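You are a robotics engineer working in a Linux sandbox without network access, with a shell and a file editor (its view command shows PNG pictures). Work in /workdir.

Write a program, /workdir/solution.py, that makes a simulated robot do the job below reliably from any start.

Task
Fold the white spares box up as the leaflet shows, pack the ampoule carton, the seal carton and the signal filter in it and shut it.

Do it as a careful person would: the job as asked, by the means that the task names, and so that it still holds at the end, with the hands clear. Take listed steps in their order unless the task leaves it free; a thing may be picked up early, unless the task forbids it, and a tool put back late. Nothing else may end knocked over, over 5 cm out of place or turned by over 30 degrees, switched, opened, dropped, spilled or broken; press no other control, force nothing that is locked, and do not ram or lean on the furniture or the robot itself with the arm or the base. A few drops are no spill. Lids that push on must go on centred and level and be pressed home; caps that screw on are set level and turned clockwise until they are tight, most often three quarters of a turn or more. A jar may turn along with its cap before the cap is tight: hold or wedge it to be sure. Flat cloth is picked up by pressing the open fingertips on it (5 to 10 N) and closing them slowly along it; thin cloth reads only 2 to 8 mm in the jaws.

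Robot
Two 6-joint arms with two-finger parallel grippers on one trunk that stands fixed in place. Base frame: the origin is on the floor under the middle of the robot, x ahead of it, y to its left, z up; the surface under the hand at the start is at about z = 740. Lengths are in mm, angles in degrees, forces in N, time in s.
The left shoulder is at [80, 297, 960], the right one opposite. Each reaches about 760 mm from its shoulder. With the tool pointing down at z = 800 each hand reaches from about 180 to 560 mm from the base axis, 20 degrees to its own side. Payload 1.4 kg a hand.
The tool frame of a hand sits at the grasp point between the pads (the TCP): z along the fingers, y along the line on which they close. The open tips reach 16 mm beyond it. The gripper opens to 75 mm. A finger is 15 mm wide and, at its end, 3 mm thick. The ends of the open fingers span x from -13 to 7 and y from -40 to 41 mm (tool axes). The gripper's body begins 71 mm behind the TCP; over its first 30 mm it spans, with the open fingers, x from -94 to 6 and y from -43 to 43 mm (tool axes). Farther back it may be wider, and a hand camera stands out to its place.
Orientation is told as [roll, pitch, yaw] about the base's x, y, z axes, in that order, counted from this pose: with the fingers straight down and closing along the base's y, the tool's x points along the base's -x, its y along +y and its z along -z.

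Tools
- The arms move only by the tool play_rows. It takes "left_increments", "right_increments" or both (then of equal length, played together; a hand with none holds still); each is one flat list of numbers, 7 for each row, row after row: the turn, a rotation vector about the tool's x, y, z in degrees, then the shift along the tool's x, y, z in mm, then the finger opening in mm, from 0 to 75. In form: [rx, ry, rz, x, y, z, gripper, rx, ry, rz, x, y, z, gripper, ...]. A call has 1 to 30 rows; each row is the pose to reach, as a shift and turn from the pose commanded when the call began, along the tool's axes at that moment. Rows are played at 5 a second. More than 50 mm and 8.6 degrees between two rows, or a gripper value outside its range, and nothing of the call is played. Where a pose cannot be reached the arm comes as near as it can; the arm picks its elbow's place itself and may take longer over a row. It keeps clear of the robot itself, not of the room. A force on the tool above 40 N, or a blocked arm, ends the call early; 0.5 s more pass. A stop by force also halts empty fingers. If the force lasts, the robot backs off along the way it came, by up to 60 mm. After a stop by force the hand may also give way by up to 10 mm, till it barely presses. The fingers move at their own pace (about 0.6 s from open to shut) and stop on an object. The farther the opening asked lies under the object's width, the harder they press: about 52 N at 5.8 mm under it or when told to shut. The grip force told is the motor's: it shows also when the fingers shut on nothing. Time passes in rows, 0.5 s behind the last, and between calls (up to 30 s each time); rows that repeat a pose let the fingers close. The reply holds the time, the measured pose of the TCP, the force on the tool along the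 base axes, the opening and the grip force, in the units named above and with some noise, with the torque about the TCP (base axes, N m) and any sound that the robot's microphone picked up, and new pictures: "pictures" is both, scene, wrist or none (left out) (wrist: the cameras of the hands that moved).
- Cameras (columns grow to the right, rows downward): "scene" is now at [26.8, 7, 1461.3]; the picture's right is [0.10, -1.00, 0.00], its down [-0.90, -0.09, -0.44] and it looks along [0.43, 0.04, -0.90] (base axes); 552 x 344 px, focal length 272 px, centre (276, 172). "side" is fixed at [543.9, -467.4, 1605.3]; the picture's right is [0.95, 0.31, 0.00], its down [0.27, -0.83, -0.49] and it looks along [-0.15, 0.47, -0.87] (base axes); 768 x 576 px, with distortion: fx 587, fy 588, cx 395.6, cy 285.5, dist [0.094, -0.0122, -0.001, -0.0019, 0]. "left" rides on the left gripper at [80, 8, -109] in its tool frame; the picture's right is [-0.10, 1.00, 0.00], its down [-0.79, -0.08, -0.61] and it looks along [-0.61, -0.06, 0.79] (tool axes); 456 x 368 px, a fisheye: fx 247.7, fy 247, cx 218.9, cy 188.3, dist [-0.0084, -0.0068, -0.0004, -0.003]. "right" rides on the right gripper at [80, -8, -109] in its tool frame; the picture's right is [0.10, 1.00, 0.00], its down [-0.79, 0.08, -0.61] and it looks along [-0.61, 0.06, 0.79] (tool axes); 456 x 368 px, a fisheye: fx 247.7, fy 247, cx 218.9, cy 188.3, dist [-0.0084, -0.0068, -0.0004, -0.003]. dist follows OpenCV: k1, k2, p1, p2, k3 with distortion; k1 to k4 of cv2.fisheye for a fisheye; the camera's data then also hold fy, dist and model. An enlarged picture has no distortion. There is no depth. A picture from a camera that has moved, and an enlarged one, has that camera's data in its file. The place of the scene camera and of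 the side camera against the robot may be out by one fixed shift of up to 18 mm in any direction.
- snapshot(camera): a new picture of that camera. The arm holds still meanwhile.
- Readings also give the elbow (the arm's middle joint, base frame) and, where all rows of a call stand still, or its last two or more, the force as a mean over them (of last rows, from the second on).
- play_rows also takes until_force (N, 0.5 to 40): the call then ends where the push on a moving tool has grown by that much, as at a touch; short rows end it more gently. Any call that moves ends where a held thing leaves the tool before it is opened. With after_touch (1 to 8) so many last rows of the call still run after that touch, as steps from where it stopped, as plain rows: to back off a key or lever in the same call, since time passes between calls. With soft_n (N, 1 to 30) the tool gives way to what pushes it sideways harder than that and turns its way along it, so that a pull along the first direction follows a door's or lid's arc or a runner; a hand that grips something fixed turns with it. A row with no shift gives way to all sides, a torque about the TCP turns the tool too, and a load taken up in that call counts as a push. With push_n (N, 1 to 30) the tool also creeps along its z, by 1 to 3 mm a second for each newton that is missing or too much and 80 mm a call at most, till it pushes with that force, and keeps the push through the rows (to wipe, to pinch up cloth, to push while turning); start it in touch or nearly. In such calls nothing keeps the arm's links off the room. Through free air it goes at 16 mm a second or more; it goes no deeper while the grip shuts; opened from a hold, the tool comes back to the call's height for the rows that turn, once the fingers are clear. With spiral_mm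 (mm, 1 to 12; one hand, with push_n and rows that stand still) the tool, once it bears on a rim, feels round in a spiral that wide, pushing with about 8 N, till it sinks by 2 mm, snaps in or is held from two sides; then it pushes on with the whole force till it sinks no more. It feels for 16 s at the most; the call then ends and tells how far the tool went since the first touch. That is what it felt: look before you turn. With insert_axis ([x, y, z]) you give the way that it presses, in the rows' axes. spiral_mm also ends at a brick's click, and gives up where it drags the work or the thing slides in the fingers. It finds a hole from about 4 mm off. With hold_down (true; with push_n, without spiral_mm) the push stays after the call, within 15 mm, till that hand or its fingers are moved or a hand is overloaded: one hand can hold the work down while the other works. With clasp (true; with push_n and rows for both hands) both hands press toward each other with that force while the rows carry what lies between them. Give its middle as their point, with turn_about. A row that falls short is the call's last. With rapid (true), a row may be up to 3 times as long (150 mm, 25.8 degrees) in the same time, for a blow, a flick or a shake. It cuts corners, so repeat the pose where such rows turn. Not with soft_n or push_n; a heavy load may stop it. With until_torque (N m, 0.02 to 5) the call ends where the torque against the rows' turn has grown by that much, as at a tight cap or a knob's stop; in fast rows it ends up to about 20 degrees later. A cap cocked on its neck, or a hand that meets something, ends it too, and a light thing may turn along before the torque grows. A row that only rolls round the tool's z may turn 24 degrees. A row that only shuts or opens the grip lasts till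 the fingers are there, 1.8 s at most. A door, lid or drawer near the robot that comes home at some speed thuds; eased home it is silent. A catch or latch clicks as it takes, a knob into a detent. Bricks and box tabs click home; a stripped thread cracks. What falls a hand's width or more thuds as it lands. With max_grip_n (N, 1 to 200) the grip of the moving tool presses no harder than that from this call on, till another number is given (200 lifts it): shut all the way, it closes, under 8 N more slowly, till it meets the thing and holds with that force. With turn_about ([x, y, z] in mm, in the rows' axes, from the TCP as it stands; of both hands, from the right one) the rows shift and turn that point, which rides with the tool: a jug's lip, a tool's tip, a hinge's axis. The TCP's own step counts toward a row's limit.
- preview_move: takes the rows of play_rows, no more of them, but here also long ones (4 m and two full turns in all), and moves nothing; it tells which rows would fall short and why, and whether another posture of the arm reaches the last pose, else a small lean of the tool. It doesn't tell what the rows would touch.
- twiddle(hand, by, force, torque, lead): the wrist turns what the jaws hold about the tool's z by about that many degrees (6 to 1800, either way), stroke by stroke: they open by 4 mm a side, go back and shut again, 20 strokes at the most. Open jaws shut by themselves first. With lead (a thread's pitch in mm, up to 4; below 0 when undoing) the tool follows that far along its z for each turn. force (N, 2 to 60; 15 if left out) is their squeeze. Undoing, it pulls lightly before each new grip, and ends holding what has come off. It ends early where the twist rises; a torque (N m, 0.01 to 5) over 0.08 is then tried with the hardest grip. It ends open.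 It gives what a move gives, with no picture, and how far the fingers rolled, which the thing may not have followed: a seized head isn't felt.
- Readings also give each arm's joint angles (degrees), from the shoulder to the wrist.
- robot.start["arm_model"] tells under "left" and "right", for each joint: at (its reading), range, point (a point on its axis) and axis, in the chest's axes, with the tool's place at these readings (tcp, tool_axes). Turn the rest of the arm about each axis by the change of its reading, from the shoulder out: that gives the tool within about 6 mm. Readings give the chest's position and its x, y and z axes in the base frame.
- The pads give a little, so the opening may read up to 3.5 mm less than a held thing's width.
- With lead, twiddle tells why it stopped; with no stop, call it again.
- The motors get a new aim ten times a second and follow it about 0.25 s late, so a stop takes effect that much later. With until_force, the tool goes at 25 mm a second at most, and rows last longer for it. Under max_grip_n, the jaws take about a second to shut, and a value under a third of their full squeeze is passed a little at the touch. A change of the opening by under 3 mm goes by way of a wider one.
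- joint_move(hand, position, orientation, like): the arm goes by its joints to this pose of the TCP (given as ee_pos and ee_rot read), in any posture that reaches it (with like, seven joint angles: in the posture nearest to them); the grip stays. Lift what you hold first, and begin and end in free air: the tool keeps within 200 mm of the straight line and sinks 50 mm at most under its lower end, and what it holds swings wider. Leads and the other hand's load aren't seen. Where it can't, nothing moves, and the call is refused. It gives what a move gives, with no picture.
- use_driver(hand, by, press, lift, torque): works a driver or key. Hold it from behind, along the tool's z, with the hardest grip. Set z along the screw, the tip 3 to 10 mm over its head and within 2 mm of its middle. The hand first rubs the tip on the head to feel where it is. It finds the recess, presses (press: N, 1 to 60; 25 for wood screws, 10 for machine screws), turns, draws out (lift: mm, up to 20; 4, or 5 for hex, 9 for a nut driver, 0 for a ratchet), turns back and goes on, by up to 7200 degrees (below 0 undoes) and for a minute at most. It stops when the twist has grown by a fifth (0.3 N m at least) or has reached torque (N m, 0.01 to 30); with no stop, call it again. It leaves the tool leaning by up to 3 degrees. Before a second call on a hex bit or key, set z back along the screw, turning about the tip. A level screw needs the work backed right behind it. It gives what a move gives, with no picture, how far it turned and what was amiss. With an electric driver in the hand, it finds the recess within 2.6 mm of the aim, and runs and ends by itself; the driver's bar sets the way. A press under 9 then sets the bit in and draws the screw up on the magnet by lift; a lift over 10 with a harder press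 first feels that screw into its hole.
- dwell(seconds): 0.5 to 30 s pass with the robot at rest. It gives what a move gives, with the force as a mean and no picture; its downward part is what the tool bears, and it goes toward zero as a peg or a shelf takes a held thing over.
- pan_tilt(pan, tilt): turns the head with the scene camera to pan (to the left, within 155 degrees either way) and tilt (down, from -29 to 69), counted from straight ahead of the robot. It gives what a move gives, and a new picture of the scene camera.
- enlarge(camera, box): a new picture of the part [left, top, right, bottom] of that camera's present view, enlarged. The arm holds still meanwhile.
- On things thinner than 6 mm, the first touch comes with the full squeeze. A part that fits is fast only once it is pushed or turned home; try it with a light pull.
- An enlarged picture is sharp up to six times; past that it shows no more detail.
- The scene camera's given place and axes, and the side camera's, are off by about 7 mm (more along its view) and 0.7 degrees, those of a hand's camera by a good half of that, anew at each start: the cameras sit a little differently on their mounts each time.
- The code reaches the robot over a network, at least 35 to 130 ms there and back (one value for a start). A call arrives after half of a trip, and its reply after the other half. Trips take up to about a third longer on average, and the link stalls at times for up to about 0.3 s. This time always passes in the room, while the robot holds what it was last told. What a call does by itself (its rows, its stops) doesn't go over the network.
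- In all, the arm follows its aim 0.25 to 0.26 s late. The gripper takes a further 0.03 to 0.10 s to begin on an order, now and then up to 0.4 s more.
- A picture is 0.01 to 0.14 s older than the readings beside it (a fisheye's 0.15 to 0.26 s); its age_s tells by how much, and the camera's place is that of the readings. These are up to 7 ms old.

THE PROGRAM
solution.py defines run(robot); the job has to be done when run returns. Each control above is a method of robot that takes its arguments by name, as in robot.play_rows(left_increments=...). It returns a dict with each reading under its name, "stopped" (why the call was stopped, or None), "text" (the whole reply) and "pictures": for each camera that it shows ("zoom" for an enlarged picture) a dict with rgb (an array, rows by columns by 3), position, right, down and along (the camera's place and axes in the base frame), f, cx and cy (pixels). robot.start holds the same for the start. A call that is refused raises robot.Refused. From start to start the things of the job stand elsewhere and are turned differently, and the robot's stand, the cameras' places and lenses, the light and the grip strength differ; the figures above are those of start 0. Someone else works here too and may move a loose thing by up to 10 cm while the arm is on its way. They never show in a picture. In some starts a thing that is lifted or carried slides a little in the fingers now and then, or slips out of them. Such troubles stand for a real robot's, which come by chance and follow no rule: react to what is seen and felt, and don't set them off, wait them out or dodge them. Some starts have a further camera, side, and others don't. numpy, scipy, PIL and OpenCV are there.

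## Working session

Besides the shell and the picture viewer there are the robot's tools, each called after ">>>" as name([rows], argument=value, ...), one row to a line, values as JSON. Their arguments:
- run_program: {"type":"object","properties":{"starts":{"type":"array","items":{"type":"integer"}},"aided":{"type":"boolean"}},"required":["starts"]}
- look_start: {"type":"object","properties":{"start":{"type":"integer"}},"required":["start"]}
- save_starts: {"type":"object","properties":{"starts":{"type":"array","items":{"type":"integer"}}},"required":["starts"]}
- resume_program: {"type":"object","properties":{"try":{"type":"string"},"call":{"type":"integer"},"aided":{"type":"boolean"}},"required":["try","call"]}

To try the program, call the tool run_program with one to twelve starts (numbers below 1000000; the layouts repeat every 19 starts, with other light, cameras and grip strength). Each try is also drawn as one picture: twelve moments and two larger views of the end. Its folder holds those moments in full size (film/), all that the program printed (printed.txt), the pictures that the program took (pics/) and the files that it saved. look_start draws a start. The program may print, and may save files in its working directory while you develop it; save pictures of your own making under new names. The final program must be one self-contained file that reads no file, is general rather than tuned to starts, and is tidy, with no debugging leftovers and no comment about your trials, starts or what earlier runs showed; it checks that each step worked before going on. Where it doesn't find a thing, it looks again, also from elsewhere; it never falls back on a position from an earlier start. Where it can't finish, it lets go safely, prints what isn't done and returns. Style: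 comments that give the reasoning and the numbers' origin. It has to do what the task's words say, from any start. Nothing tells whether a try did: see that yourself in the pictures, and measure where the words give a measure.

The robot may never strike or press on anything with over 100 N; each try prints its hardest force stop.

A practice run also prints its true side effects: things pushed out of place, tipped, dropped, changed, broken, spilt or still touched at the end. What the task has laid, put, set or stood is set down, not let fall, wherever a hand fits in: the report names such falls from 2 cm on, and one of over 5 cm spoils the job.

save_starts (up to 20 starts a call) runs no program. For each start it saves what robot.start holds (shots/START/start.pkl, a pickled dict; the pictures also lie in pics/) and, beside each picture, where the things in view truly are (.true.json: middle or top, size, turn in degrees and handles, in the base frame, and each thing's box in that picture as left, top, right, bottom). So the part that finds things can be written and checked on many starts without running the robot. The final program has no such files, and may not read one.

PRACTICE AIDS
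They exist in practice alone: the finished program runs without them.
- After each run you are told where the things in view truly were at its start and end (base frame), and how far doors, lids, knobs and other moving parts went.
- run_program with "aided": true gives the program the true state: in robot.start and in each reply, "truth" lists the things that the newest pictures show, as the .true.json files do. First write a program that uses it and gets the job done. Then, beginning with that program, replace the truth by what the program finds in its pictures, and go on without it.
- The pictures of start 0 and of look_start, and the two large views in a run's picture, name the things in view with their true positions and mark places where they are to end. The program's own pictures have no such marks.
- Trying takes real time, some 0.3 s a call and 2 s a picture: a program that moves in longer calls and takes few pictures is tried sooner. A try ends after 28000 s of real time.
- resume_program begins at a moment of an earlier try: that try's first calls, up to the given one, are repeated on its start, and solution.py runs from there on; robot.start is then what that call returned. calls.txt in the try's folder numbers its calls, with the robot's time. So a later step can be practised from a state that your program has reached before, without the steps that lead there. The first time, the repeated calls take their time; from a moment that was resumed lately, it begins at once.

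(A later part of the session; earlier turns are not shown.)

```bash
cd /workdir && for s in 20 27 33 24; do echo "== $s"; sed -n '/^MARK shut/,$p' runs/058_start$s/log.txt | sed -E 's/ (s[-+]|fe[-+]|be[-+]|fw|top|iw)=[-0-9?]+//g' | cut -c1-170 | head -$([ $s = 33 ] && echo 22 || echo 18); done
```

```text
== 20
MARK shut 809 1363.7
  look76 55/229 42/68 618/670 [370.9 -81.5  -0. ] y-1.3 bw=41 lid=23 fl=57 w-=93 w+=96   TRUE bw=44 lid=19 w+=94 | 373 -85 741 y-2 t0
clamped l t1396 [ 0.6 19.3 32.5] F [-0.   1.6  3. ] g 74.4 0.4 bw=91 lid=70 w-=94 w+=94 fl=58 | 373 -82 741 y-3 t0
  look77 94/158 74/98 227/262 [370.6 -80.1   0.6] y-2.0 bw=90 lid=73 fl=57 w-=94 w+=96   TRUE bw=91 lid=70 w-=94 w+=94 fl=58 | 373 -82 741 y-3 t0
tuck r t1407 [ -3.1 -73.9  64. ] F [  1.1 -19.6  -3.1] g 41.1 0.0 bw=91 lid=75 w-=94 w+=94 fl=82 | 373 -82 742 y-3 t0
   clamp [-2.9 18.6 26. ] [-1.6 15.3  3.6] [0. 0. 0.] [0.  0.3 1.9]
tuck r t1408 [ -3.5 -69.8  64.8] F [ -2.6 -17.7   3.3] g 41.1 0.1 bw=91 lid=75 w-=94 w+=94 fl=82 | 374 -78 741 y-3 t0
   clamp [-2.6 18.8 30.7] [-2.1 16.3  4.6] [0. 0. 0.] [0.  0.3 1.9]
tuck r t1412 [ -2.6 -66.2  64.6] F [ -7.  -22.2  11.5] g 41.4 0.9 bw=91 lid=75 w-=94 w+=94 fl=82 | 376 -76 741 y-3 t0
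   clamp [ 0.4 18.7 38.3] [-0.4 19.6 10.1] [  0.    0.  -11.7] [  0.    0.3 -30. ]
off r t1415 [ -0.4 -60.1 106.9] F [ 0.2 -0.5 -1.5] g 0.0 43.6 bw=91 lid=84 w-=94 w+=94 fl=53 | 372 -84 741 y-4 t0
pressed r t1421 [ -1.4 -60.1  54. ] F [-2.3 -3.3 12.9] g 0.0 44.0 bw=87 lid=91 w-=94 w+=94 fl=6 | 372 -84 741 y-4 t0
  look78 30/142 108/208 228/342 [371.1 -82.8   0. ] y-3.4 bw=92 lid=95? fl=86 w-=94 w+=96   TRUE lid=57 w-=94 w+=94 fl=17 | 372 -83 741 y-4 t0
MARK end 854 1452.7
END t1478 | 372 -83 741 y-4 t0
== 27
MARK shut 746 1292.1
arrange () fine True fits 75 target [365. -70.] 0.0 score 15
move_box right ['side-', 20, -1] room 30
  look64 183/246 148/261 194/210 [398.6 -78.8  -0.4] y-4.3 bw=35 lid=7 fl=58 w-=91 w+=92   TRUE bw=36 lid=6 w-=92 fl=58 | 400 -89 741 y-5 t0
  look65 210/300 187/255 162/178 [367.8 -69.7  -0.4] y-0.5 bw=35 lid=7 fl=57 w-=91 w+=91   TRUE bw=36 lid=6 w-=92 fl=58 | 370 -79 741 y-1 t0
  look66 53/198 23/94 508/596 [370.1 -70.9  -0.2] y-0.4 bw=35 lid=7 fl=57 w-=91 w+=91   TRUE bw=36 lid=6 | 370 -79 741 y-1 t0
clamped l t1347 [-1.4 21.9 28.3] F [-2.   2.3  2.4] g 74.9 0.6 bw=91 lid=72 w+=89 fl=58 | 369 -75 741 y0 t0
  look67 84/157 77/97 190/261 [368.7 -67.6   0.1] y-0.1 bw=89 lid=74 fl=57 w-=92 w+=91   TRUE bw=91 lid=72 w+=89 fl=58 | 369 -75 741 y0 t0
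tuck r t1358 [  0.1 -72.2  63.6] F [  2.3 -15.1  -3.2] g 41.6 0.0 bw=91 lid=75 w+=89 fl=82 | 369 -69 741 y0 t0
   clamp [-3.2 22.4 23.8] [-1.9 14.5  3.5] [0. 0. 0.] [1.9 0.9 2.8]
tuck r t1358 [ -0.5 -70.6  64.5] F [ -1.5 -14.6   2.8] g 41.6 0.1 bw=91 lid=75 w+=89 fl=82 | 370 -68 741 y0 t0
   clamp [-5.1 21.9 27.4] [-5.6 16.6  4.1] [0. 0. 0.] [1.9 0.9 2.8]
tuck r t1362 [ -1.3 -66.9  64.5] F [ -6.9 -21.5  11.3] g 42.6 0.7 bw=91 lid=75 w+=89 fl=82 | 372 -65 741 y0 t0
   clamp [ 0.1 20.9 36.4] [ 0.2 18.7  7.6] [ 0.  0. -1.] [  1.9   0.9 -30. ]
off r t1366 [ -1.8 -61.3 107.4] F [ 0.4 -0.7 -1.8] g 0.0 46.1 bw=91 lid=78 w-=92 w+=89 fl=58 | 370 -71 741 y-1 t0
pressed r t1371 [ -1.  -59.5  52.4] F [-1.1 -5.1 12. ] g 0.0 46.2 bw=87 lid=93 w+=89 fl=-36 | 370 -71 741 y-1 t0
  look68 60/278 111/137 331/458 [369.2 -63.4  -0.1] y-0.7 bw=54 lid=57 fl=86 w-=91 w+=93   TRUE lid=58 w-=90 w+=88 | 370 -71 741 y-1 t0
  look69 38/180 43/49 326/461 [368.5 -62.8   0.3] y-0.7 bw=55 lid=57 fl=66 w-=91 w+=93   TRUE lid=58 w-=90 | 370 -71 741 y-1 t0
== 33
MARK shut 640 1137.7
  look54 88/217 33/68 596/658 [353.4 -57.1   0.9] y-0.3 bw=42 lid=23 fl=53 w-=94 w+=93   TRUE bw=44 lid=20 | 356 -66 741 y0 t0
clamped l t1173 [ 0.8 19.7 31.6] F [0.9 0.4 3.2] g 74.6 0.0 bw=91 lid=71 w+=90 fl=54 | 356 -59 741 y0 t0
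  look55 127/181 82/103 224/253 [352.3 -54.6   1.1] y-0.6 bw=89 lid=73 fl=53 w-=96 w+=93   TRUE bw=91 lid=71 w+=90 fl=54 | 356 -59 741 y0 t0
tuck r t1184 [ -3.9 -72.1  65.1] F [ -4.4 -14.   -0.4] g 41.4 0.1 bw=91 lid=75 w+=90 fl=82 | 357 -57 742 y0 t0
   clamp [-2.  21.  25.9] [-1.4 15.3  2.8] [0. 0. 0.] [-0.7  3.   4. ]
tuck r t1185 [ -2.2 -70.7  64. ] F [ -1.8 -16.8   2.4] g 41.7 0.1 bw=91 lid=75 w+=90 fl=82 | 357 -54 741 y0 t0
   clamp [-2.7 20.6 30.6] [-1.8 17.5  4.8] [0. 0. 0.] [-0.7  3.   4. ]
tuck r t1190 [ -0.7 -67.   63.6] F [ -3.1 -24.7   9.1] g 42.1 0.1 bw=91 lid=75 w+=90 fl=82 | 358 -52 741 y0 t0
   clamp [-3.2 20.2 38.7] [-3.9 21.9 13. ] [  0.    0.  -14.7] [ -0.7   3.  -30. ]
off r t1193 [ -4.  -60.6 108.2] F [-1.7  0.2 -0.5] g 0.1 34.8 bw=91 lid=85 w-=95 w+=90 fl=42 | 356 -60 741 y-2 t0
pressed r t1198 [ -2.6 -61.4  53.8] F [-0.7 -3.6 12. ] g 0.1 35.6 bw=88 lid=91 w+=90 fl=-6 | 356 -60 741 y-2 t0
  look56 128/314 114/136 345/435 [354.7 -56.1   0.8] y-1.6 bw=55 lid=57 fl=86 w-=94 w+=93   TRUE lid=57 w-=95 w+=90 | 357 -64 741 y-2 t0
  look57 90/220 32/40 349/446 [354.2 -55.6   1.3] y-1.6 bw=56 lid=53 fl=66 w-=93 w+=92   TRUE lid=57 w+=90 | 357 -64 741 y-2 t0
clamped l t1280 [-5.7 24.4 22.4] F [-4.4  2.5  1.9] g 74.6 0.2 bw=87 lid=81 w-=95 | 357 -58 741 y-1 t0
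  look58 73/174 74/111 149/258 [354.1 -51.6   0.9] y-1.1 bw=89 lid=73 fl=65 w-=92 w+=92   TRUE bw=87 lid=82 w-=95 | 357 -58 741 y-1 t0
tuck r t1290 [ -0.6 -67.6  69. ] F [  2.  -11.6  -2.1] g 42.4 2.6 bw=91 lid=82 w-=95 | 357 -62 742 y-1 t0
   clamp [-8.5 12.3 24.1] [-1.3  9.8  2.5] [0. 0. 0.] [4.  0.9 1.1]
tuck r t1292 [ -0.3 -63.1  69.6] F [ -2.3 -10.6   4.8] g 42.2 1.2 bw=91 lid=82 w-=95 | 357 -57 741 y0 t0
   clamp [-11.9  15.6  22.3] [-5.5 13.2  2.1] [0. 0. 0.] [4.  0.9 1.1]
tuck r t1295 [  3.8 -60.5  58.5] F [ -0.6 -14.8  11.1] g 41.9 0.1 bw=91 lid=88 w-=95 | 356 -51 742 y1 t1
   clamp [-10.9  17.3  24.6] [ 0.3 12.1 -0.5] [ 0.  0. 12.] [  4.    0.9 -25.1]
== 24
MARK shut 607 1088.6
  look50 24/173 28/65 608/664 [370.6 -77.    0. ] y-0.0 bw=42 lid=16 fl=58 w-=93 w+=92   TRUE bw=44 lid=13 | 383 -87 741 y0 t0
clamped l t1124 [-0.1 18.7 31.2] F [-3.4  1.8  2. ] g 74.7 1.5 bw=91 lid=71 w+=88 fl=59 | 383 -85 741 y0 t0
  look51 65/140 59/86 198/254 [371.2 -77.3   0.2] y-0.4 bw=89 lid=73 fl=58 w-=93 w+=92   TRUE bw=91 lid=71 w+=88 fl=59 | 383 -85 741 y0 t0
tuck r t1135 [ -7.  -64.9  67.9] F [-3.5 -8.7 -0.3] g 42.7 1.5 bw=91 lid=72 w+=88 fl=115 | 382 -90 742 y0 t0
   clamp [-3.2 12.8 29.4] [ 0.3 11.2  3.9] [0. 0. 0.] [0.6 0.8 1.7]
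tuck r t1136 [ -6.5 -64.8  66.7] F [ -3.8 -12.2   4.1] g 41.9 0.1 bw=91 lid=72 w+=88 fl=115 | 382 -90 741 y0 t0
   clamp [-7.9 11.7 32.7] [-6.3 15.   3.9] [0. 0. 0.] [0.6 0.8 1.7]
tuck r t1140 [ -3.7 -65.9  60.8] F [ -5.6 -17.   11. ] g 41.7 0.1 bw=91 lid=75 w+=88 fl=114 | 382 -90 741 y0 t0
   clamp [-4.8  6.9 37.4] [-1.2 14.6  7.1] [ 0.   0.  -6.1] [  0.6   0.8 -16.3]
off r t1144 [  0.8 -59.4 107.7] F [ 4.3 -0.6 -1.4] g 0.0 38.0 bw=88 lid=84 w-=94 w+=88 fl=93 | 382 -89 741 y-1 t0
pressed r t1147 [  0.1 -63.9  46.6] F [-0.   0.7  4.3] g 0.0 37.6 bw=89 lid=94 w+=88 fl=86 | 382 -89 741 y-1 t0
  look52 65/155 83/215 269/348 [373.6 -79.9  -0.3] y-0.8 bw=91 lid=84? fl=86 w-=93 w+=92   TRUE lid=94 w-=94 w+=88 fl=85 | 382 -89 741 y-1 t0
MARK end 648 1178.9
END t1206 fl=85 | 382 -89 741 y-1 t0
```

```bash
cd /workdir && F='s/ (s[-+]|fe[-+]|be[-+]|w[-+])=[-0-9?]+//g'; cat runs/058_start26/log.txt | cut -c1-200 | head -14; echo; sed -n '/^MARK roll_front/,$p' runs/058_start23/log.txt | sed -E "$F" | cut -c1-150 | head -16; echo; sed -n '/^MARK pack/,$p' runs/058_start15/log.txt | sed -E "$F; s/ (fw|top|iw|bw|lid|fl)=[-0-9?]+//g" | cut -c1-150 | head -18; grep -h "^lifted" runs/058_start*/log.txt | sed -E "$F" | cut -c1-120 | uniq -w 16
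```

```text
MARK prepare 0 0
  resync left [ 0.5 -0.3 -0. ]
  resync right [-0.  -0.2 -0.1]
survey [305.1  75.5 740. ] 7.844845690955683 leaflet [543. 148. 740.] edge 178.74112  | 303 63 741 y8 t0
cal left 6 [0.5 0.6 0.4 0.9 0.6 1.9] t69  | 303 63 741 y8 t0
  look1 342/342 [305.5  75.6  -0.2] y7.9    TRUE  | 303 63 741 y8 t0
cal left 6 [0.6 0.6 0.4 0.9 0.7 2. ] t133  | 303 63 741 y8 t0
  look2 342/342 [305.5  75.6  -0.2] y7.9    TRUE  | 303 63 741 y8 t0
cal left 6 [0.6 0.6 0.4 1.  0.5 1.6] t196  | 303 63 741 y8 t0
  look3 342/342 [305.5  75.6  -0.2] y7.9    TRUE  | 303 63 741 y8 t0
Traceback (most recent call last):
  File "solution.py", line 2094, in run
    getattr(job, f)()
    ~~~~~~~~~~~~~~~^^

MARK roll_front 328 577.3
  look28 227/259 115/125 547/596 [368.2 -75.2   0. ] y0.1   TRUE | 347 -79 742 y0 t0
lifted l t590 [-102.4  -17.    55.1] F [-0.2  1.2 -2.9] g 1.9 51.2 | 345 -77 759 y0 t8
  look29 151/214 116/159 391/433 [365.2 -56.1  -0.6] y1.2 fw=2   TRUE top=1 iw=1 | 343 -59 741 y1 t0
roll r t605 [-19.7 -69.2  95.2] F [ 3.6 -1.4 -0.5] g 74.6 0.0 top=1 iw=1 | 343 -59 741 y1 t0
roll r t606 [-22.6 -50.5  54.3] F [-0.9 -0.7  0.9] g 59.5 0.2 top=1 iw=1 | 343 -59 741 y1 t0
roll r t607 [-24.7 -58.3  32.1] F [-3.9 -0.2  1.9] g 44.5 0.1 top=1 iw=1 | 343 -59 741 y1 t0
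rolled r t608 [-20.4 -55.6  21.3] F [-1.3 -1.5  0.2] g 37.8 0.1 top=1 iw=1 | 343 -59 741 y1 t0
last r t610 [-20.1 -53.8  12.6] F [-3.3 -1.4  0.3] g 31.6 0.1 top=1 iw=1 | 343 -59 741 y1 t0
lift r t612 [-17.9 -76.5  13.5] F [ 4.   1.2 -2.5] g 0.0 39.1 top=1 iw=1 | 343 -59 741 y1 t0
TROUBLE the inner wall got away top=1 iw=1 | 343 -59 741 y1 t0
  look30 404/439 [364.  -50.7  -0.3] y1.1 fw=99? top=30 iw=60   TRUE top=1 iw=1 | 343 -54 741 y1 t0
arrange () fine False fits 39 target [395. -70.] 0.0 score 21
move_box right ['side+', -20, 1] room 19
  look31 55/139 215/386 397/459 [364.9 -48.8  -0.5] y1.1 fw=101 top=31 iw=61   TRUE top=1 iw=1 | 343 -54 741 y1 t0
  look32 67/111 225/376 424/475 [398.2 -67.9  -0.4] y0.6 fw=101 top=31 iw=61   TRUE top=1 iw=1 | 374 -73 741 y0 t0

MARK pack 683 1165.3
  item ampoule carton [ 430.8 -386.5] 133.0 t1183 ('TRUE', [431.0, -394.0, 750.0], 133.0, 0)
  item ampoule carton [ 435.4 -389.6] 132.0 t1187 ('TRUE', [431.0, -394.0, 750.0], 133.0, 0)
grip ampoule carton r t1191 [  64.1 -299.1    0.1] F [ 0.7 -0.1 -0.7] g 46.5 30.5 | 381 -92 741 y-3 t0
down ampoule carton r t1196 [ 24.  -23.7   5. ] F [0.2 0.1 0.2] g 46.5 30.2 | 381 -92 741 y-3 t0
  item ampoule carton [ 408.  -110.1] 177.0 t1199 ('TRUE', [403.0, -115.0, 753.0], 178.0, 0)
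  item seal carton [ 356.5 -432.2] 2.0 t1202 ('TRUE', [356.0, -440.0, 750.0], -180.0, 0)
  item seal carton [ 322.7 -485.4] 2.0 t1205 ('TRUE', [320.0, -490.0, 750.0], 180.0, 0)
  item seal carton [ 322.  -484.1] 179.0 t1208 ('TRUE', [320.0, -490.0, 750.0], 180.0, 0)
grip seal carton r t1213 [ -43.4 -400.3    3. ] F [0.4 0.5 1.9] g 40.4 30.0 | 381 -92 741 y-3 t0
down seal carton r t1218 [-25.7  38.2   5.3] F [ 0.7  0.6 -0.2] g 40.4 29.5 | 381 -92 741 y-3 t0
  item seal carton [359.3 -47.5] 177.0 t1222 ('TRUE', [355.0, -52.0, 753.0], 178.0, 0)
  item signal filter [476.7 382.3] 146.0 t1225 ('TRUE', [471.0, 377.0, 750.0], 148.0, 0)
TROUBLE there is no room left for the signal filter | 381 -92 741 y-3 t0
  look65 574/672 [384.5 -87.9  -0.3] y-2.6   TRUE | 381 -92 741 y-3 t0
  item signal filter [476.3 382.1] 145.0 t1225 ('TRUE', [471.0, 377.0, 750.0], 148.0, 0)
TROUBLE there is no room left for the signal filter | 381 -92 741 y-3 t0
  look66 563/656 [384.7 -88.   -0.3] y-2.6   TRUE | 381 -92 741 y-3 t0
lifted l t780 [-105.6  -15.    54.2] F [-2.3  5.  -1.4] g 2.1 53.5 | 362 -69 759 y1 t8
lifted l t788 [-98.8 -21.1  53. ] F [ 2.2 -4.6 -2.3] g 1.9 56.8 | 361 -60 759 y-1 t8
lifted l t590 [-102.4  -17.    55.1] F [-0.2  1.2 -2.9] g 1.9 51.2 | 345 -77 759 y0 t8
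lifted l t596 [-100.4  -23.8   54.4] F [ 4.6 -7.  -1.8] g 2.3 50.9 | 360 -66 760 y0 t8
lifted l t796 [-99.9 -20.4  54.4] F [ 2.8 -3.5 -1.7] g 2.3 52.3 | 360 -71 760 y0 t8
lifted l t741 [-100.9  -19.8   53.8] F [ 1.5 -2.2  0.1] g 2.1 59.8 | 365 -78 758 y0 t7
lifted l t616 [-100.9  -17.9   54.4] F [ 0.  -0.5 -3.3] g 2.0 57.3 | 353 -63 759 y0 t8
lifted l t749 [-102.6  -16.2   54.7] F [-1.3  2.8 -2.3] g 2.1 57.7 | 354 -64 759 y2 t8
lifted l t670 [-103.5  -11.7   54.8] F [-2.9  6.8 -1.5] g 1.9 59.6 | 374 -69 760 y2 t8
lifted l t676 [-104.1  -15.4   55.9] F [-3.2  6.8 -1.7] g 2.1 51.0 | 351 -63 760 y2 t8
lifted l t697 [-103.1  -17.3   53.5] F [-0.2  0.8 -1.8] g 2.0 50.2 | 355 -65 758 y0 t7
```

```bash
cd /workdir && python3 - <<'E'
import cv2,numpy as np,glob
a=cv2.imread('runs/058_start20/fit078.jpg');b=cv2.imread(sorted(glob.glob('runs/058_start27/fit*.jpg'))[-1])
W=max(a.shape[1],b.shape[1]); im=np.vstack([np.pad(r,((0,0),(0,W-r.shape[1]),(0,0))) for r in (a,b)]); cv2.imwrite('pics/a.png',cv2.resize(im,None,fx=.65,fy=.65,interpolation=cv2.INTER_AREA))
E
```

```text
(no output)
```

View /workdir/pics/a.png

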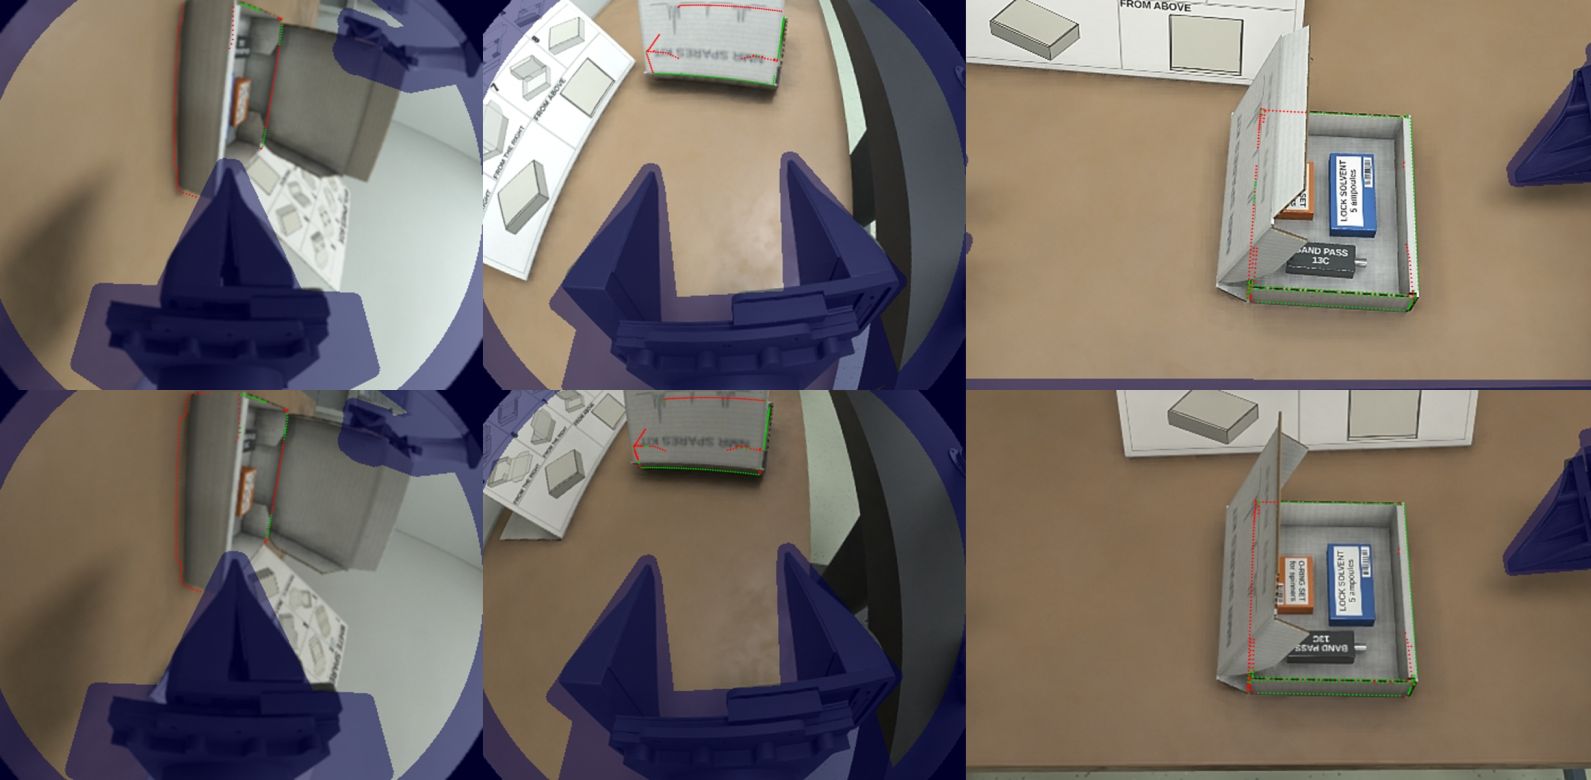

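```bash
cd /workdir && ls && wc -l src/*.py && cat src/steps.py
```

```text
e1.py
ed.py
exp.py
exp_ear.py
exp_pinch.py
geo.py
l2
l3
l4
ld.py
lg
lg2
lib.py
mk
mont.py
old
pics
rect.py
rg.py
ri.py
runs
rv.py
sheet.py
shots
sm
solution.py
src
start0
summ.py
sv.py
sv2.py
t.py
t2.py
t3.py
t_a.py
t_b.py
t_pv.py
t_ramp.py
t_sv.py
t_wig.py
   330 src/arm.py
   140 src/box.py
    92 src/dev.py
   186 src/find.py
   194 src/fold.py
   190 src/job.py
    60 src/kin.py
   259 src/move.py
   268 src/see.py
   385 src/steps.py
  2104 total


# ---------------------------------------------------------------- the leaflet's steps
def across(box, v, h, tilt, gap, finger=0, push=(0, 0), u=0):
    """A hand that closes along v, its camera toward the robot and its wrist tilted toward the lid's end of the box.

    At (v, h) is the fingertip on the lid's side (finger=1) or that on the front's (-1); push is along v and upward.
    """
    R = tool_axes(box.R @ [0, -sin(tilt), -cos(tilt)], -box.flip * box.R[:, 0])
    return touching(box(box.flip * u, v, h), R, gap, [0, box.flip * finger * gap / 2, 16], box.R @ [0, *push])


def ear_pose(box, arm, name, angle, height, gap):
    """The hand on an ear; at 90 degrees its camera is toward the robot.

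    It holds the ear 43 mm out and by its upper edge only, or the finger's broad side would jam between ear and side.
    """
    su, sv = np.sign(PANELS[name][1])
    p = box.copy(**{name: angle}).point(name, su * 141, sv * 121)
    p[2] = TABLE + height
    pose = Pose(p, rv(UP * su * sv * (angle - 90)) @ tool_axes(-UP, -box.flip * box.R[:, 0]), gap)
    # The wrist's roll may not reach to where the swing begins. There the jaws stay a little open and one finger pushes.
    roll = arm.joints(pose)[0][5]
    short = (roll - np.clip(roll, arm.limits[5, 0] + 4, arm.limits[5, 1] - 4)) * (angle < 90)
    return pose.but(R=rv(-short * arm.sense[5] * pose.R[:, 2]) @ pose.R, gap=max(gap, 10 + abs(short) if abs(short) > 4 else 0))


class Job(Creaser):
    @property
    def hands(self):
        """The arm at the front wall's end of the box, and that at the lid's."""
        return self.rig.arms[::-self.box.flip]

    def prepare(self):
        self.survey()
        for arm in self.rig.arms:
            self.calibrate(arm)
        self.clear_table()

    def raise_sides(self):
        """First the side that is easier to reach: it is then the handle to move the box by.

        They must rest upright. On a side that leans out the ears stick up, and the inner wall cannot pass them.
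        """
        poses = partial(self.crease_poses, self.box)
        self.creases(sorted(SIDES, key=lambda side: -self.roomiest(poses, self.crease_options(side))[1]), 88)

    # -- ears
    def fold_ear(self, arm, name, hold):
        """Take an ear between the pads and swing it to 158 degrees. Held there, it sets so that it rests at about 90."""
        rig, now = self.rig, self.box.angle[name]
        pose = partial(ear_pose, self.box.copy(**{PANELS[name][0]: 88}), arm, name)     # the pads draw the side upright
        rig.must(arm, *[ear_pose(self.box, arm, name, now, height, 55 if now < 45 else 40) for height in (95, 72, 50)])
        rig.must(arm, *[pose(angle, 50, 0) for angle in np.linspace(now, 158, 24)], spin=42)
        hand(self, name, arm)  # DEV
        held = arm.gap > 1.1        # card between the pads reads 2 mm
        rig.call('dwell', seconds=hold if held else 0.5)
        rig.must(arm, *[pose(angle, 50, 0) for angle in np.arange(150, 85, -8)], *[pose(86, height, 30) for height in (50, 50, 110)], spin=42)
        if not held:
            raise Trouble('the ear was missed')
        self.box.angle[name] = 90

    def fold_ears(self, end, least):
        """One hand holds the box down by its other end. An ear counts as in only if the hand's camera has seen it so."""
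        names = [end + ' ear-', end + ' ear+'][::self.box.flip]
        arm, holder = self.hands[::1 if end == 'front' else -1]
        loose = {name: (-51, 120 if self.box.angle[name] > 20 else 20) for name in names if self.box.angle[name] < least}

        def holding(box):
            if end == 'front':
                return across(box, 170, CARD, 15, 0, push=(0, -15))
            return across(box, *((-78, 51) if box.angle['front'] > 70 else (-155, CARD)), -25, 0, push=(0, -15))

        def action():
            self.arrange(lambda box: [(holder, holding(box))] + [(arm, ear_pose(box, arm, name, angle, height, 30))
                                                                 for name in loose for angle, height in ((0, 95), (90, 50), (158, 50))], at_home=True)
            self.park(arm)
            self.press(holder, holding(self.box))
            for name in list(loose):
                self.fly(arm, ear_pose(self.box, arm, name, self.box.angle[name], 95, 55))
                self.look(arm, {name: loose[name]})
                if self.box.angle[name] < least:
                    loose[name] = -51, 120
                    self.fold_ear(arm, name, 5 if end == 'front' else 10)
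                    self.look(arm, {name: loose[name]})
                if self.box.angle[name] >= least:
                    del loose[name]
            self.park(arm)
            self.release(holder)

        self.attempt(action, lambda: not loose, loose, tries=5)

    def turn_ears_in(self):
        self.fold_ears('front', 74)
        self.fold_ears('back', 84)      # with less, the back wall rides on the ears' lower edges and jams

    # -- the double front wall
    @staticmethod
    def side_grip(box):
        return Pose(box(-103 * box.flip, -20, 36), tool_axes(-UP, box.R[:, 1]), 40)

    @staticmethod
    def rolling(box):
        """The way of one fingertip: up behind the front wall, over the inner wall and down with it.

        The other finger follows on the outside of the front wall and keeps it up. The pushes are what a crease takes.
        """
        arc = [(-81.5 - 80 * cos(t), 80 * sin(t), -35, gap, (push * sin(t), push * cos(t)))
               for t, gap, push in ((14, 0, 0), (30, 0, 3), (45, 0, 3), (60, 0, 3), (75, 75, 3))]
        over = [(-81, 85, -35, 75, (4, 0)), (-62, 77, -32, 75, (4, -3)), (-47, 61, -28, 60, (2, -5)), (-43, 44, -24, 45, (0, -6)),
                (-48, 28, -8, 38, (0, -5)), (-53, 14, 10, 32, (0, -3))]
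        if box.angle['front'] > 25:     # it has been rolled before and is curled: the following finger has to set it up
            arc, over[:3] = [(-125, 60, -50, 60, (0, 0))], [(-100, 68, -50, 60, (0, 0)), (-46, 68, -50, 60, (6, 0)), (-44, 58, -38, 52, (4, -4))]
        return [across(box, v, h, tilt, gap, 1 + 3 / max(gap, 3), push, -20) for v, h, tilt, gap, push in arc + over]

    def latch(self, arm):
        """The two tabs stand on the base, short of their slots. Rolling the pinched wall lifts them over and sinks them."""
        rig, box, heard = self.rig, self.box, self.rig.clicks

        def pinch(tilt, width, gap, press=2):
            pose = across(box, -83 + width / 2, 33, tilt, gap, u=-20)
            return touching(pose.p + pose.R @ TIP, pose.R, gap, [0, 0, -2], -press * UP)

        for _ in range(3):
            rig.must(arm, pinch(10, 20, 0), pinch(10, 20, 0), spin=15, max_grip_n=25)
            rig.must(arm, pinch(2, 14, 0), pinch(-4, 10, 0), pinch(-4, 10, 0), spin=15)
            hand(self, 'lift', arm)  # DEV
            if arm.gap < 6:     # less than two walls
                raise Trouble('the inner wall got away')
            rig.must(arm, pinch(0, 10, 0), pinch(0, 10, 0), spin=15, max_grip_n=200)
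            for _ in range(2):
                if arm.gap > 9.6:       # wider than two walls with the ears between: take a new bite
                    rig.must(arm, *[pinch(tilt, 10, arm.gap + 4) for tilt in (0, 5)], *[pinch(tilt, 10, 0) for tilt in (5, 5, 5, -2, -2)], spin=15)
            hand(self, 'full', arm)  # DEV
            for tilt in (5, 10, 14, 17, 19):
                rig.must(arm, pinch(tilt, 10, 0, 12), spin=15)
                if rig.clicks >= heard + 2:
                    break
            hand(self, 'sunk %d' % tilt, arm)  # DEV
            rig.must(arm, *[pinch(0, 10, 22)] * 3, spin=15)
            if rig.clicks >= heard + 2:
                break
        rig.must(arm, across(box, -76, 80, 0, 22, u=-20))

    def roll_front(self):
        rig, (arm, helper), heard = self.rig, self.hands, self.rig.clicks

        def holding(box):
            return across(box, 46, CARD, 40, 0, push=(0, -20), u=-25)

        def action():
            self.arrange(lambda box: [(helper, self.side_grip(box)), (helper, holding(box)), (arm, across(box, -215, 10, -35, 0, u=-20))]
                         + [(arm, pose) for pose in self.rolling(box)[-6::5]], at_home=True)
            self.park(helper)
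            self.fly(arm, across(self.box, -215, 40, -35, 0, u=-20))
            self.look(arm, loose)
            if self.box.angle['front'] <= 25:       # the other hand lifts the box by a side, so that a fingertip gets under the wall
                box, grip = self.box, self.side_grip(self.box)
                rig.must(arm, across(box, -215, 10, -35, 0, u=-20))
                self.fly(helper, grip.raised(50))
                rig.must(helper, grip, grip.but(gap=0))
                rig.must(helper, grip.but(gap=0).raised(40))
                hand(self, 'lifted', helper)  # DEV
                rig.must(arm, across(box, -160, 8, -35, 0, u=-20))
                rig.must(helper, grip.but(gap=0).raised(3), grip.raised(3), grip.raised(70))
            self.press(helper, holding(self.box))
            self.look(arm, loose or {'front': (0, 20)})
            *path, down, last = self.rolling(self.box)
            loose.update(front=(30, 100))
            self.box = self.box.copy(front=50, top=30, inner=60)        # about as it springs back unless it latches
            for part in (path[:-3], path[-3:-1], path[-1:]):  # DEV
                rig.must(arm, *part, speed=60); hand(self, 'roll', arm, down.at / down.gap * arm.gap * [0, 1, 0] + TIP)  # DEV
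            path = []  # DEV
            rig.must(arm, *path, down, down, speed=60)
            for more in (6, 12):        # the ears may have to be wedged aside
                hand(self, 'rolled', arm, down.at)  # DEV
                if arm.point(down.at)[2] < TABLE + 34:
                    break
                rig.must(arm, *[down.but(push=down.push - more * UP)] * 3)
            rig.must(arm, last, speed=60)
            hand(self, 'last', arm, last.at)  # DEV
            self.latch(arm)
            self.release(helper)
            if rig.clicks == heard:
                raise Trouble('the tabs did not click home')
            self.watch(helper, self.box(0, -30, 0))
            self.box = self.box.copy(front=90, top=82, inner=98)
            self.look(arm, {'front': (0, 100)})

        loose = {}
        self.attempt(action, lambda: rig.clicks > heard and self.box.angle['front'] > 84, loose, tries=5)
        self.box = self.box.copy(top=82, inner=98)

    # -- the lid
    def crease_lid(self):
        """Wings and flap can only be creased while the lid lies on the table. The far wing first: it is near the leaflet."""
        self.creases(['wing+', 'wing-'][::self.box.flip], 92)
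        self.creases(['flap'], 58)

    @staticmethod
    def flap_grip(box, back, gap, pull=0):
        """The hand on the flap with the back wall at this angle. The flap unbends by about a third of that."""
        bent = box.copy(back=back, flap=box.angle['flap'] - back / 3)
        pose = across(box, 0, 0, 90 - back - bent.angle['flap'], gap)
        return Pose(bent.point('flap', 0, 312.7), pose.R, gap, pull * unit(bent.point('lid', 0, 282.7) - box(0, 81.5, 0)), np.zeros(3))

    @staticmethod
    def pushing_up(box):
        """A fingertip goes in under the lid and pushes the back wall up, with what its crease (0.3 N m) and friction take."""
        path = []
        for angle in (12, 20, 30, 45, 60, 75, 90):
            force, drag = min(angle / 60, 1) * 300 * sin(angle) / 33, 0.5 * (angle < 90)
            push = force * (-sin(angle) - drag * cos(angle)), force * (cos(angle) - drag * sin(angle))
            path.append(across(box, 84 + 33 * cos(angle) / sin(angle), 28 + angle / 18, 58, 0, push=push))
        return path

    def raise_back(self):
        rig, (holder, arm) = self.rig, self.hands

        def holding(box):
            return across(box, 10, CARD, -25, 0, push=(0, -20))

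        def action():
            self.arrange(lambda box: [(holder, holding(box)), (arm, across(box, 310, 26, 55, 0)), (arm, self.pushing_up(box)[-1]),
                                      (arm, self.flap_grip(box.copy(flap=58), 55, 0, 8))], at_home=True)
            self.park(holder)
            self.fly(arm, across(self.box, 340, 90, 40, 30))
            self.look(arm)
            box = self.box
            self.press(holder, holding(box))
            if box.angle['back'] < 12:      # lift the lid by its flap till the crease keeps it off the table
                grip = self.flap_grip(box, box.angle['back'], 30)
                rig.must(arm, grip.but(p=grip.p - 45 * grip.R[:, 2]), grip, grip.but(gap=0))
                rig.must(arm, *[self.flap_grip(box, back, 0, 8) for back in (15, 25, 40, 55, 55, 55)], spin=30)
                hand(self, 'swing', arm)  # DEV
                rig.must(arm, self.flap_grip(box, 40, 0, 3), self.flap_grip(box, 25, 0))
                rig.must(arm, arm.goal.but(gap=40), arm.goal.but(gap=40, p=arm.goal.p - 50 * arm.goal.R[:, 2]))
                hand(self, 'off', arm)  # DEV
            rig.must(arm, across(box, 330, 110, 40, 0), across(box, 310, 26, 55, 0), speed=160)
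            path = self.pushing_up(box)
            for part in (path[:3], path[3:4], path[4:5]):  # DEV
                rig.must(arm, *part, speed=50); hand(self, 'push', arm); hand(self, '  holder', holder)  # DEV
            rig.must(arm, *path[5:], speed=50)  # DEV
            if 0:  # DEV
             rig.must(arm, *path, speed=50)
            hand(self, 'up', arm)  # DEV
            rig.call('dwell', seconds=10)
            rig.must(arm, *[pose.but(push=pose.push / 3) for pose in path[-2:2:-1]], across(box, 290, 40, 58, 0), speed=70)
            self.release(holder)
            self.box = box.copy(back=45, lid=15)
            self.look(holder, {'back': (0, 80), 'lid': (-4, 40)})

        self.fold_ears('back', 82)
        self.attempt(action, lambda: self.box.angle['back'] > 33, {'back': (0, 80), 'lid': (-4, 40)})

    # -- packing
    def place_for(self, box, name):
        """The cartons lie side by side and the filter across their ends, clear of wings and flap and with room for the fingers."""
        u, v, turn = {'ampoule carton': (24, -28, 0), 'seal carton': (24, 33, 0), 'signal filter': (-58, 0, 90)}[name]
        return Item(name, box(box.flip * u, 4 + box.flip * v, CARD + ITEM_HEIGHT / 2), box.yaw + turn)

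    def places_inside(self, name):
        """An item's own place, or the nearest free ones if something has got there."""
        own, taken = self.place_for(self.box, name), self.others(name)
        places = [Item(name, own.p + self.box.R @ [du, dv, 0], own.yaw + turn) for du, dv in grid((110, 10), (84, 6)) for turn in (0, 90)]
        places = [place for place in places if self.packed(place, 20) and (abs(self.box.local(place.outline(18))[:, :2] - [0, 2]) < [96, 75]).all()
                  and all(apart(place.outline(12), thing) > 1 for thing in taken)]
        if not places:
            raise Trouble('there is no room left for the %s' % name)
        return sorted(places, key=lambda place: np.linalg.norm(place.p - own.p) + place.yaw - own.yaw)

    def pack(self):
        arms = {name: self.rig.arms[int(name != 'signal filter')] for name in ITEMS}
        arranged = []

        def poses(box, *turns):
            return [(arms[name], self.grip_of(self.place_for(box, name), turned).raised(60)) for name, turned in zip(ITEMS, turns)]

        self.attempt(lambda: arranged.append(self.arrange(poses, list(product((1, -1), repeat=3)))), lambda: arranged)
        for _ in range(2):      # the second round finds them all in their places, unless one has been shifted
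            for name in ITEMS:
                self.locate(name)
                self.bring(name, partial(self.places_inside, name), partial(self.packed, clear=13))

    # -- shutting
    def shut(self):
        """One hand takes the back wall and the lid's rear end between its fingers, the other tucks the flap in."""
        rig, (arm, clamp) = self.rig, self.hands

        def behind(box, v, tilt, push=0, press=0):
            """The lower fingertip on the back wall; the upper one bends the lid over as the hand stands up."""
            pose = across(box, v, 36, tilt, 75, 1, (-push, -press))
            return pose.but(at=(box(0, v - 75 * cos(tilt), 36) - pose.p) @ pose.R)       # where the two fingers' forces meet

        def before(box, v, push=0):
            return across(box, v, 35, -65, 0, push=(push, 0))

        def tucking(box, v, h, push=(0, 0)):
            """The upper fingertip on the flap; the lower one meets the front wall when the flap is in far enough."""
            return across(box, v, h, -66, 42, 1, push)

        def on_lid(box, h, push=0, u=0):
            return across(box, -60, h, -35, 0, push=(0, -push), u=u)

        def opening():
            return 180 - self.box.angle['back'] - self.box.angle['lid']

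        def tuck():
            self.box.angle['flap'] = min(self.box.angle['flap'], 66)      # where it springs back to if it was not tucked in
            self.arrange(lambda box: [(clamp, behind(box, 280, 60)), (clamp, behind(box, 83, 20, 15, 7)), (arm, before(box, -140)),
                                      (arm, tucking(box, -66, 56, (15, -4))), (arm, on_lid(box, 51, 10))], at_home=True)
            self.park(clamp)
            self.fly(arm, before(self.box, -150 + min(0, self.box.local(self.box.edges())[:, 1].min() + 83)))
            self.look(arm, loose)
            box = self.box
            self.fly(clamp, behind(box, max(box.local(box.edges())[:, 1].max() + 70, 160), 60))
            rig.together({clamp: behind(box, min(200, box.local(clamp.goal.p)[1]), 60), arm: before(box, -84)}, 100)
            for v, tilt, push, press in ((130, 60, 2, 0), (100, 60, 5, 1), (83, 58, 10, 2), (83, 42, 8, 4)):
                rig.together({clamp: behind(box, v, tilt, push, press), arm: before(box, -83, push)}, 50)
            rig.insist({clamp: behind(box, 83, 32, 2, 5), arm: before(box, -83, 2)})
            hand(self, 'clamped', clamp, clamp.goal.at)  # DEV
            rig.must(arm, before(box, -140))
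            self.box = box.copy(back=90, lid=68)
            self.look(arm, {'lid': (46, 90)})
            box = self.box
            _, v, h = box.local(box.point('flap', 0, 283))
            rig.must(arm, tucking(box, -135, h + 10), tucking(box, v - 33, h + 5), speed=80)
            rig.settle(arm)
            # The finger swings the flap in on an arc of 31 mm. Then lid and finger go down together, till the flap's end is
            # 10 mm inside the front wall: the clamp's tilts of 28 and 22 degrees leave the lid 17 and 11 degrees open.
            for push, *finger in ((2, v - 27, h - 16, (2, -4)), (7, v - 16, h - 25, (7, -3))):
                rig.together({clamp: behind(box, 83, 32, push, 6), arm: tucking(box, *finger)}, 30)
            for tilt, height in ((32, 80), (28, 68), (22, 57)):
                rig.insist({clamp: behind(box, 83, tilt, 15, 7), arm: tucking(box, -66, height, (15, -2))})
                hand(self, 'tuck', arm, [0, box.flip * 21, 16]); log('   clamp', box.local(clamp.point(clamp.goal.at)), clamp.force @ box.R, clamp.trim, arm.trim)  # DEV
            rig.together({clamp: behind(box, 83, 20, 3, 6), arm: tucking(box, -70, 58, (3, 0))}, 30)
            arm.trim = np.zeros(3)
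            rig.must(arm, tucking(box, -100, 62), tucking(box, -100, 120), on_lid(box, 110))
            hand(self, 'off', arm)  # DEV

        def action():
            clamped = opening() > 20        # else the flap is in, or the lid would have sprung up farther
            if clamped:
                tuck()
            else:
                self.fly(arm, on_lid(self.box, 110))
            box = self.box
            for u in (0, -50, 50):      # a wing may catch on its side's rim
                arm.trim = np.zeros(3)
                rig.must(arm, on_lid(box, 75, u=u), on_lid(box, 66, 2, u), speed=60)
                rig.insist({arm: on_lid(box, 51.5, 4, u)})
                hand(self, 'pressed', arm)  # DEV
                heights.append(arm.point(TIP)[2] - TABLE)
                if heights[-1] < 57:
                    break
            rig.call('dwell', seconds=15)       # the creases set
            if clamped:
                clamp.trim = np.zeros(3)
                drawn = clamp.goal.but(p=clamp.goal.p - 25 * clamp.goal.R[:, 2])
                rig.must(clamp, drawn.raised(0), drawn.raised(80))
            arm.trim = np.zeros(3)
            rig.must(arm, on_lid(box, 56, u=u), on_lid(box, 90, u=u), speed=30)
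            rig.must(arm, before(box, -170).raised(60))
            self.watch(clamp, box(0, 0, 0))
            rig.call('dwell', seconds=5)
            self.box = box.copy(back=88, lid=93, flap=86)
            self.look(arm, loose)

        # It is shut if the fingertip has felt the lid at the walls' height, and the lid is seen to have stayed down.
        loose, heights = {'back': (34, 91), 'lid': (8, 96)}, [np.inf]
        self.attempt(action, lambda: heights[-1] < 57 and opening() < 6, loose, tries=5)


def run(robot):
    job = Job(robot)
    steps = [('finding things', job.prepare), ('the sides', job.raise_sides), ('the ears', job.turn_ears_in), ('the front wall', job.roll_front),
             ('the wings and the flap', job.crease_lid), ('the back wall', job.raise_back), ('packing', job.pack), ('shutting', job.shut)]
    for k, (_, step) in enumerate(steps):
        try:
            step()
        except Trouble as trouble:
            print('Not done: %s (%s).' % (', '.join(what for what, _ in steps[k:]), trouble))
            break
    with suppress(Trouble):
        job.stand_clear()
```

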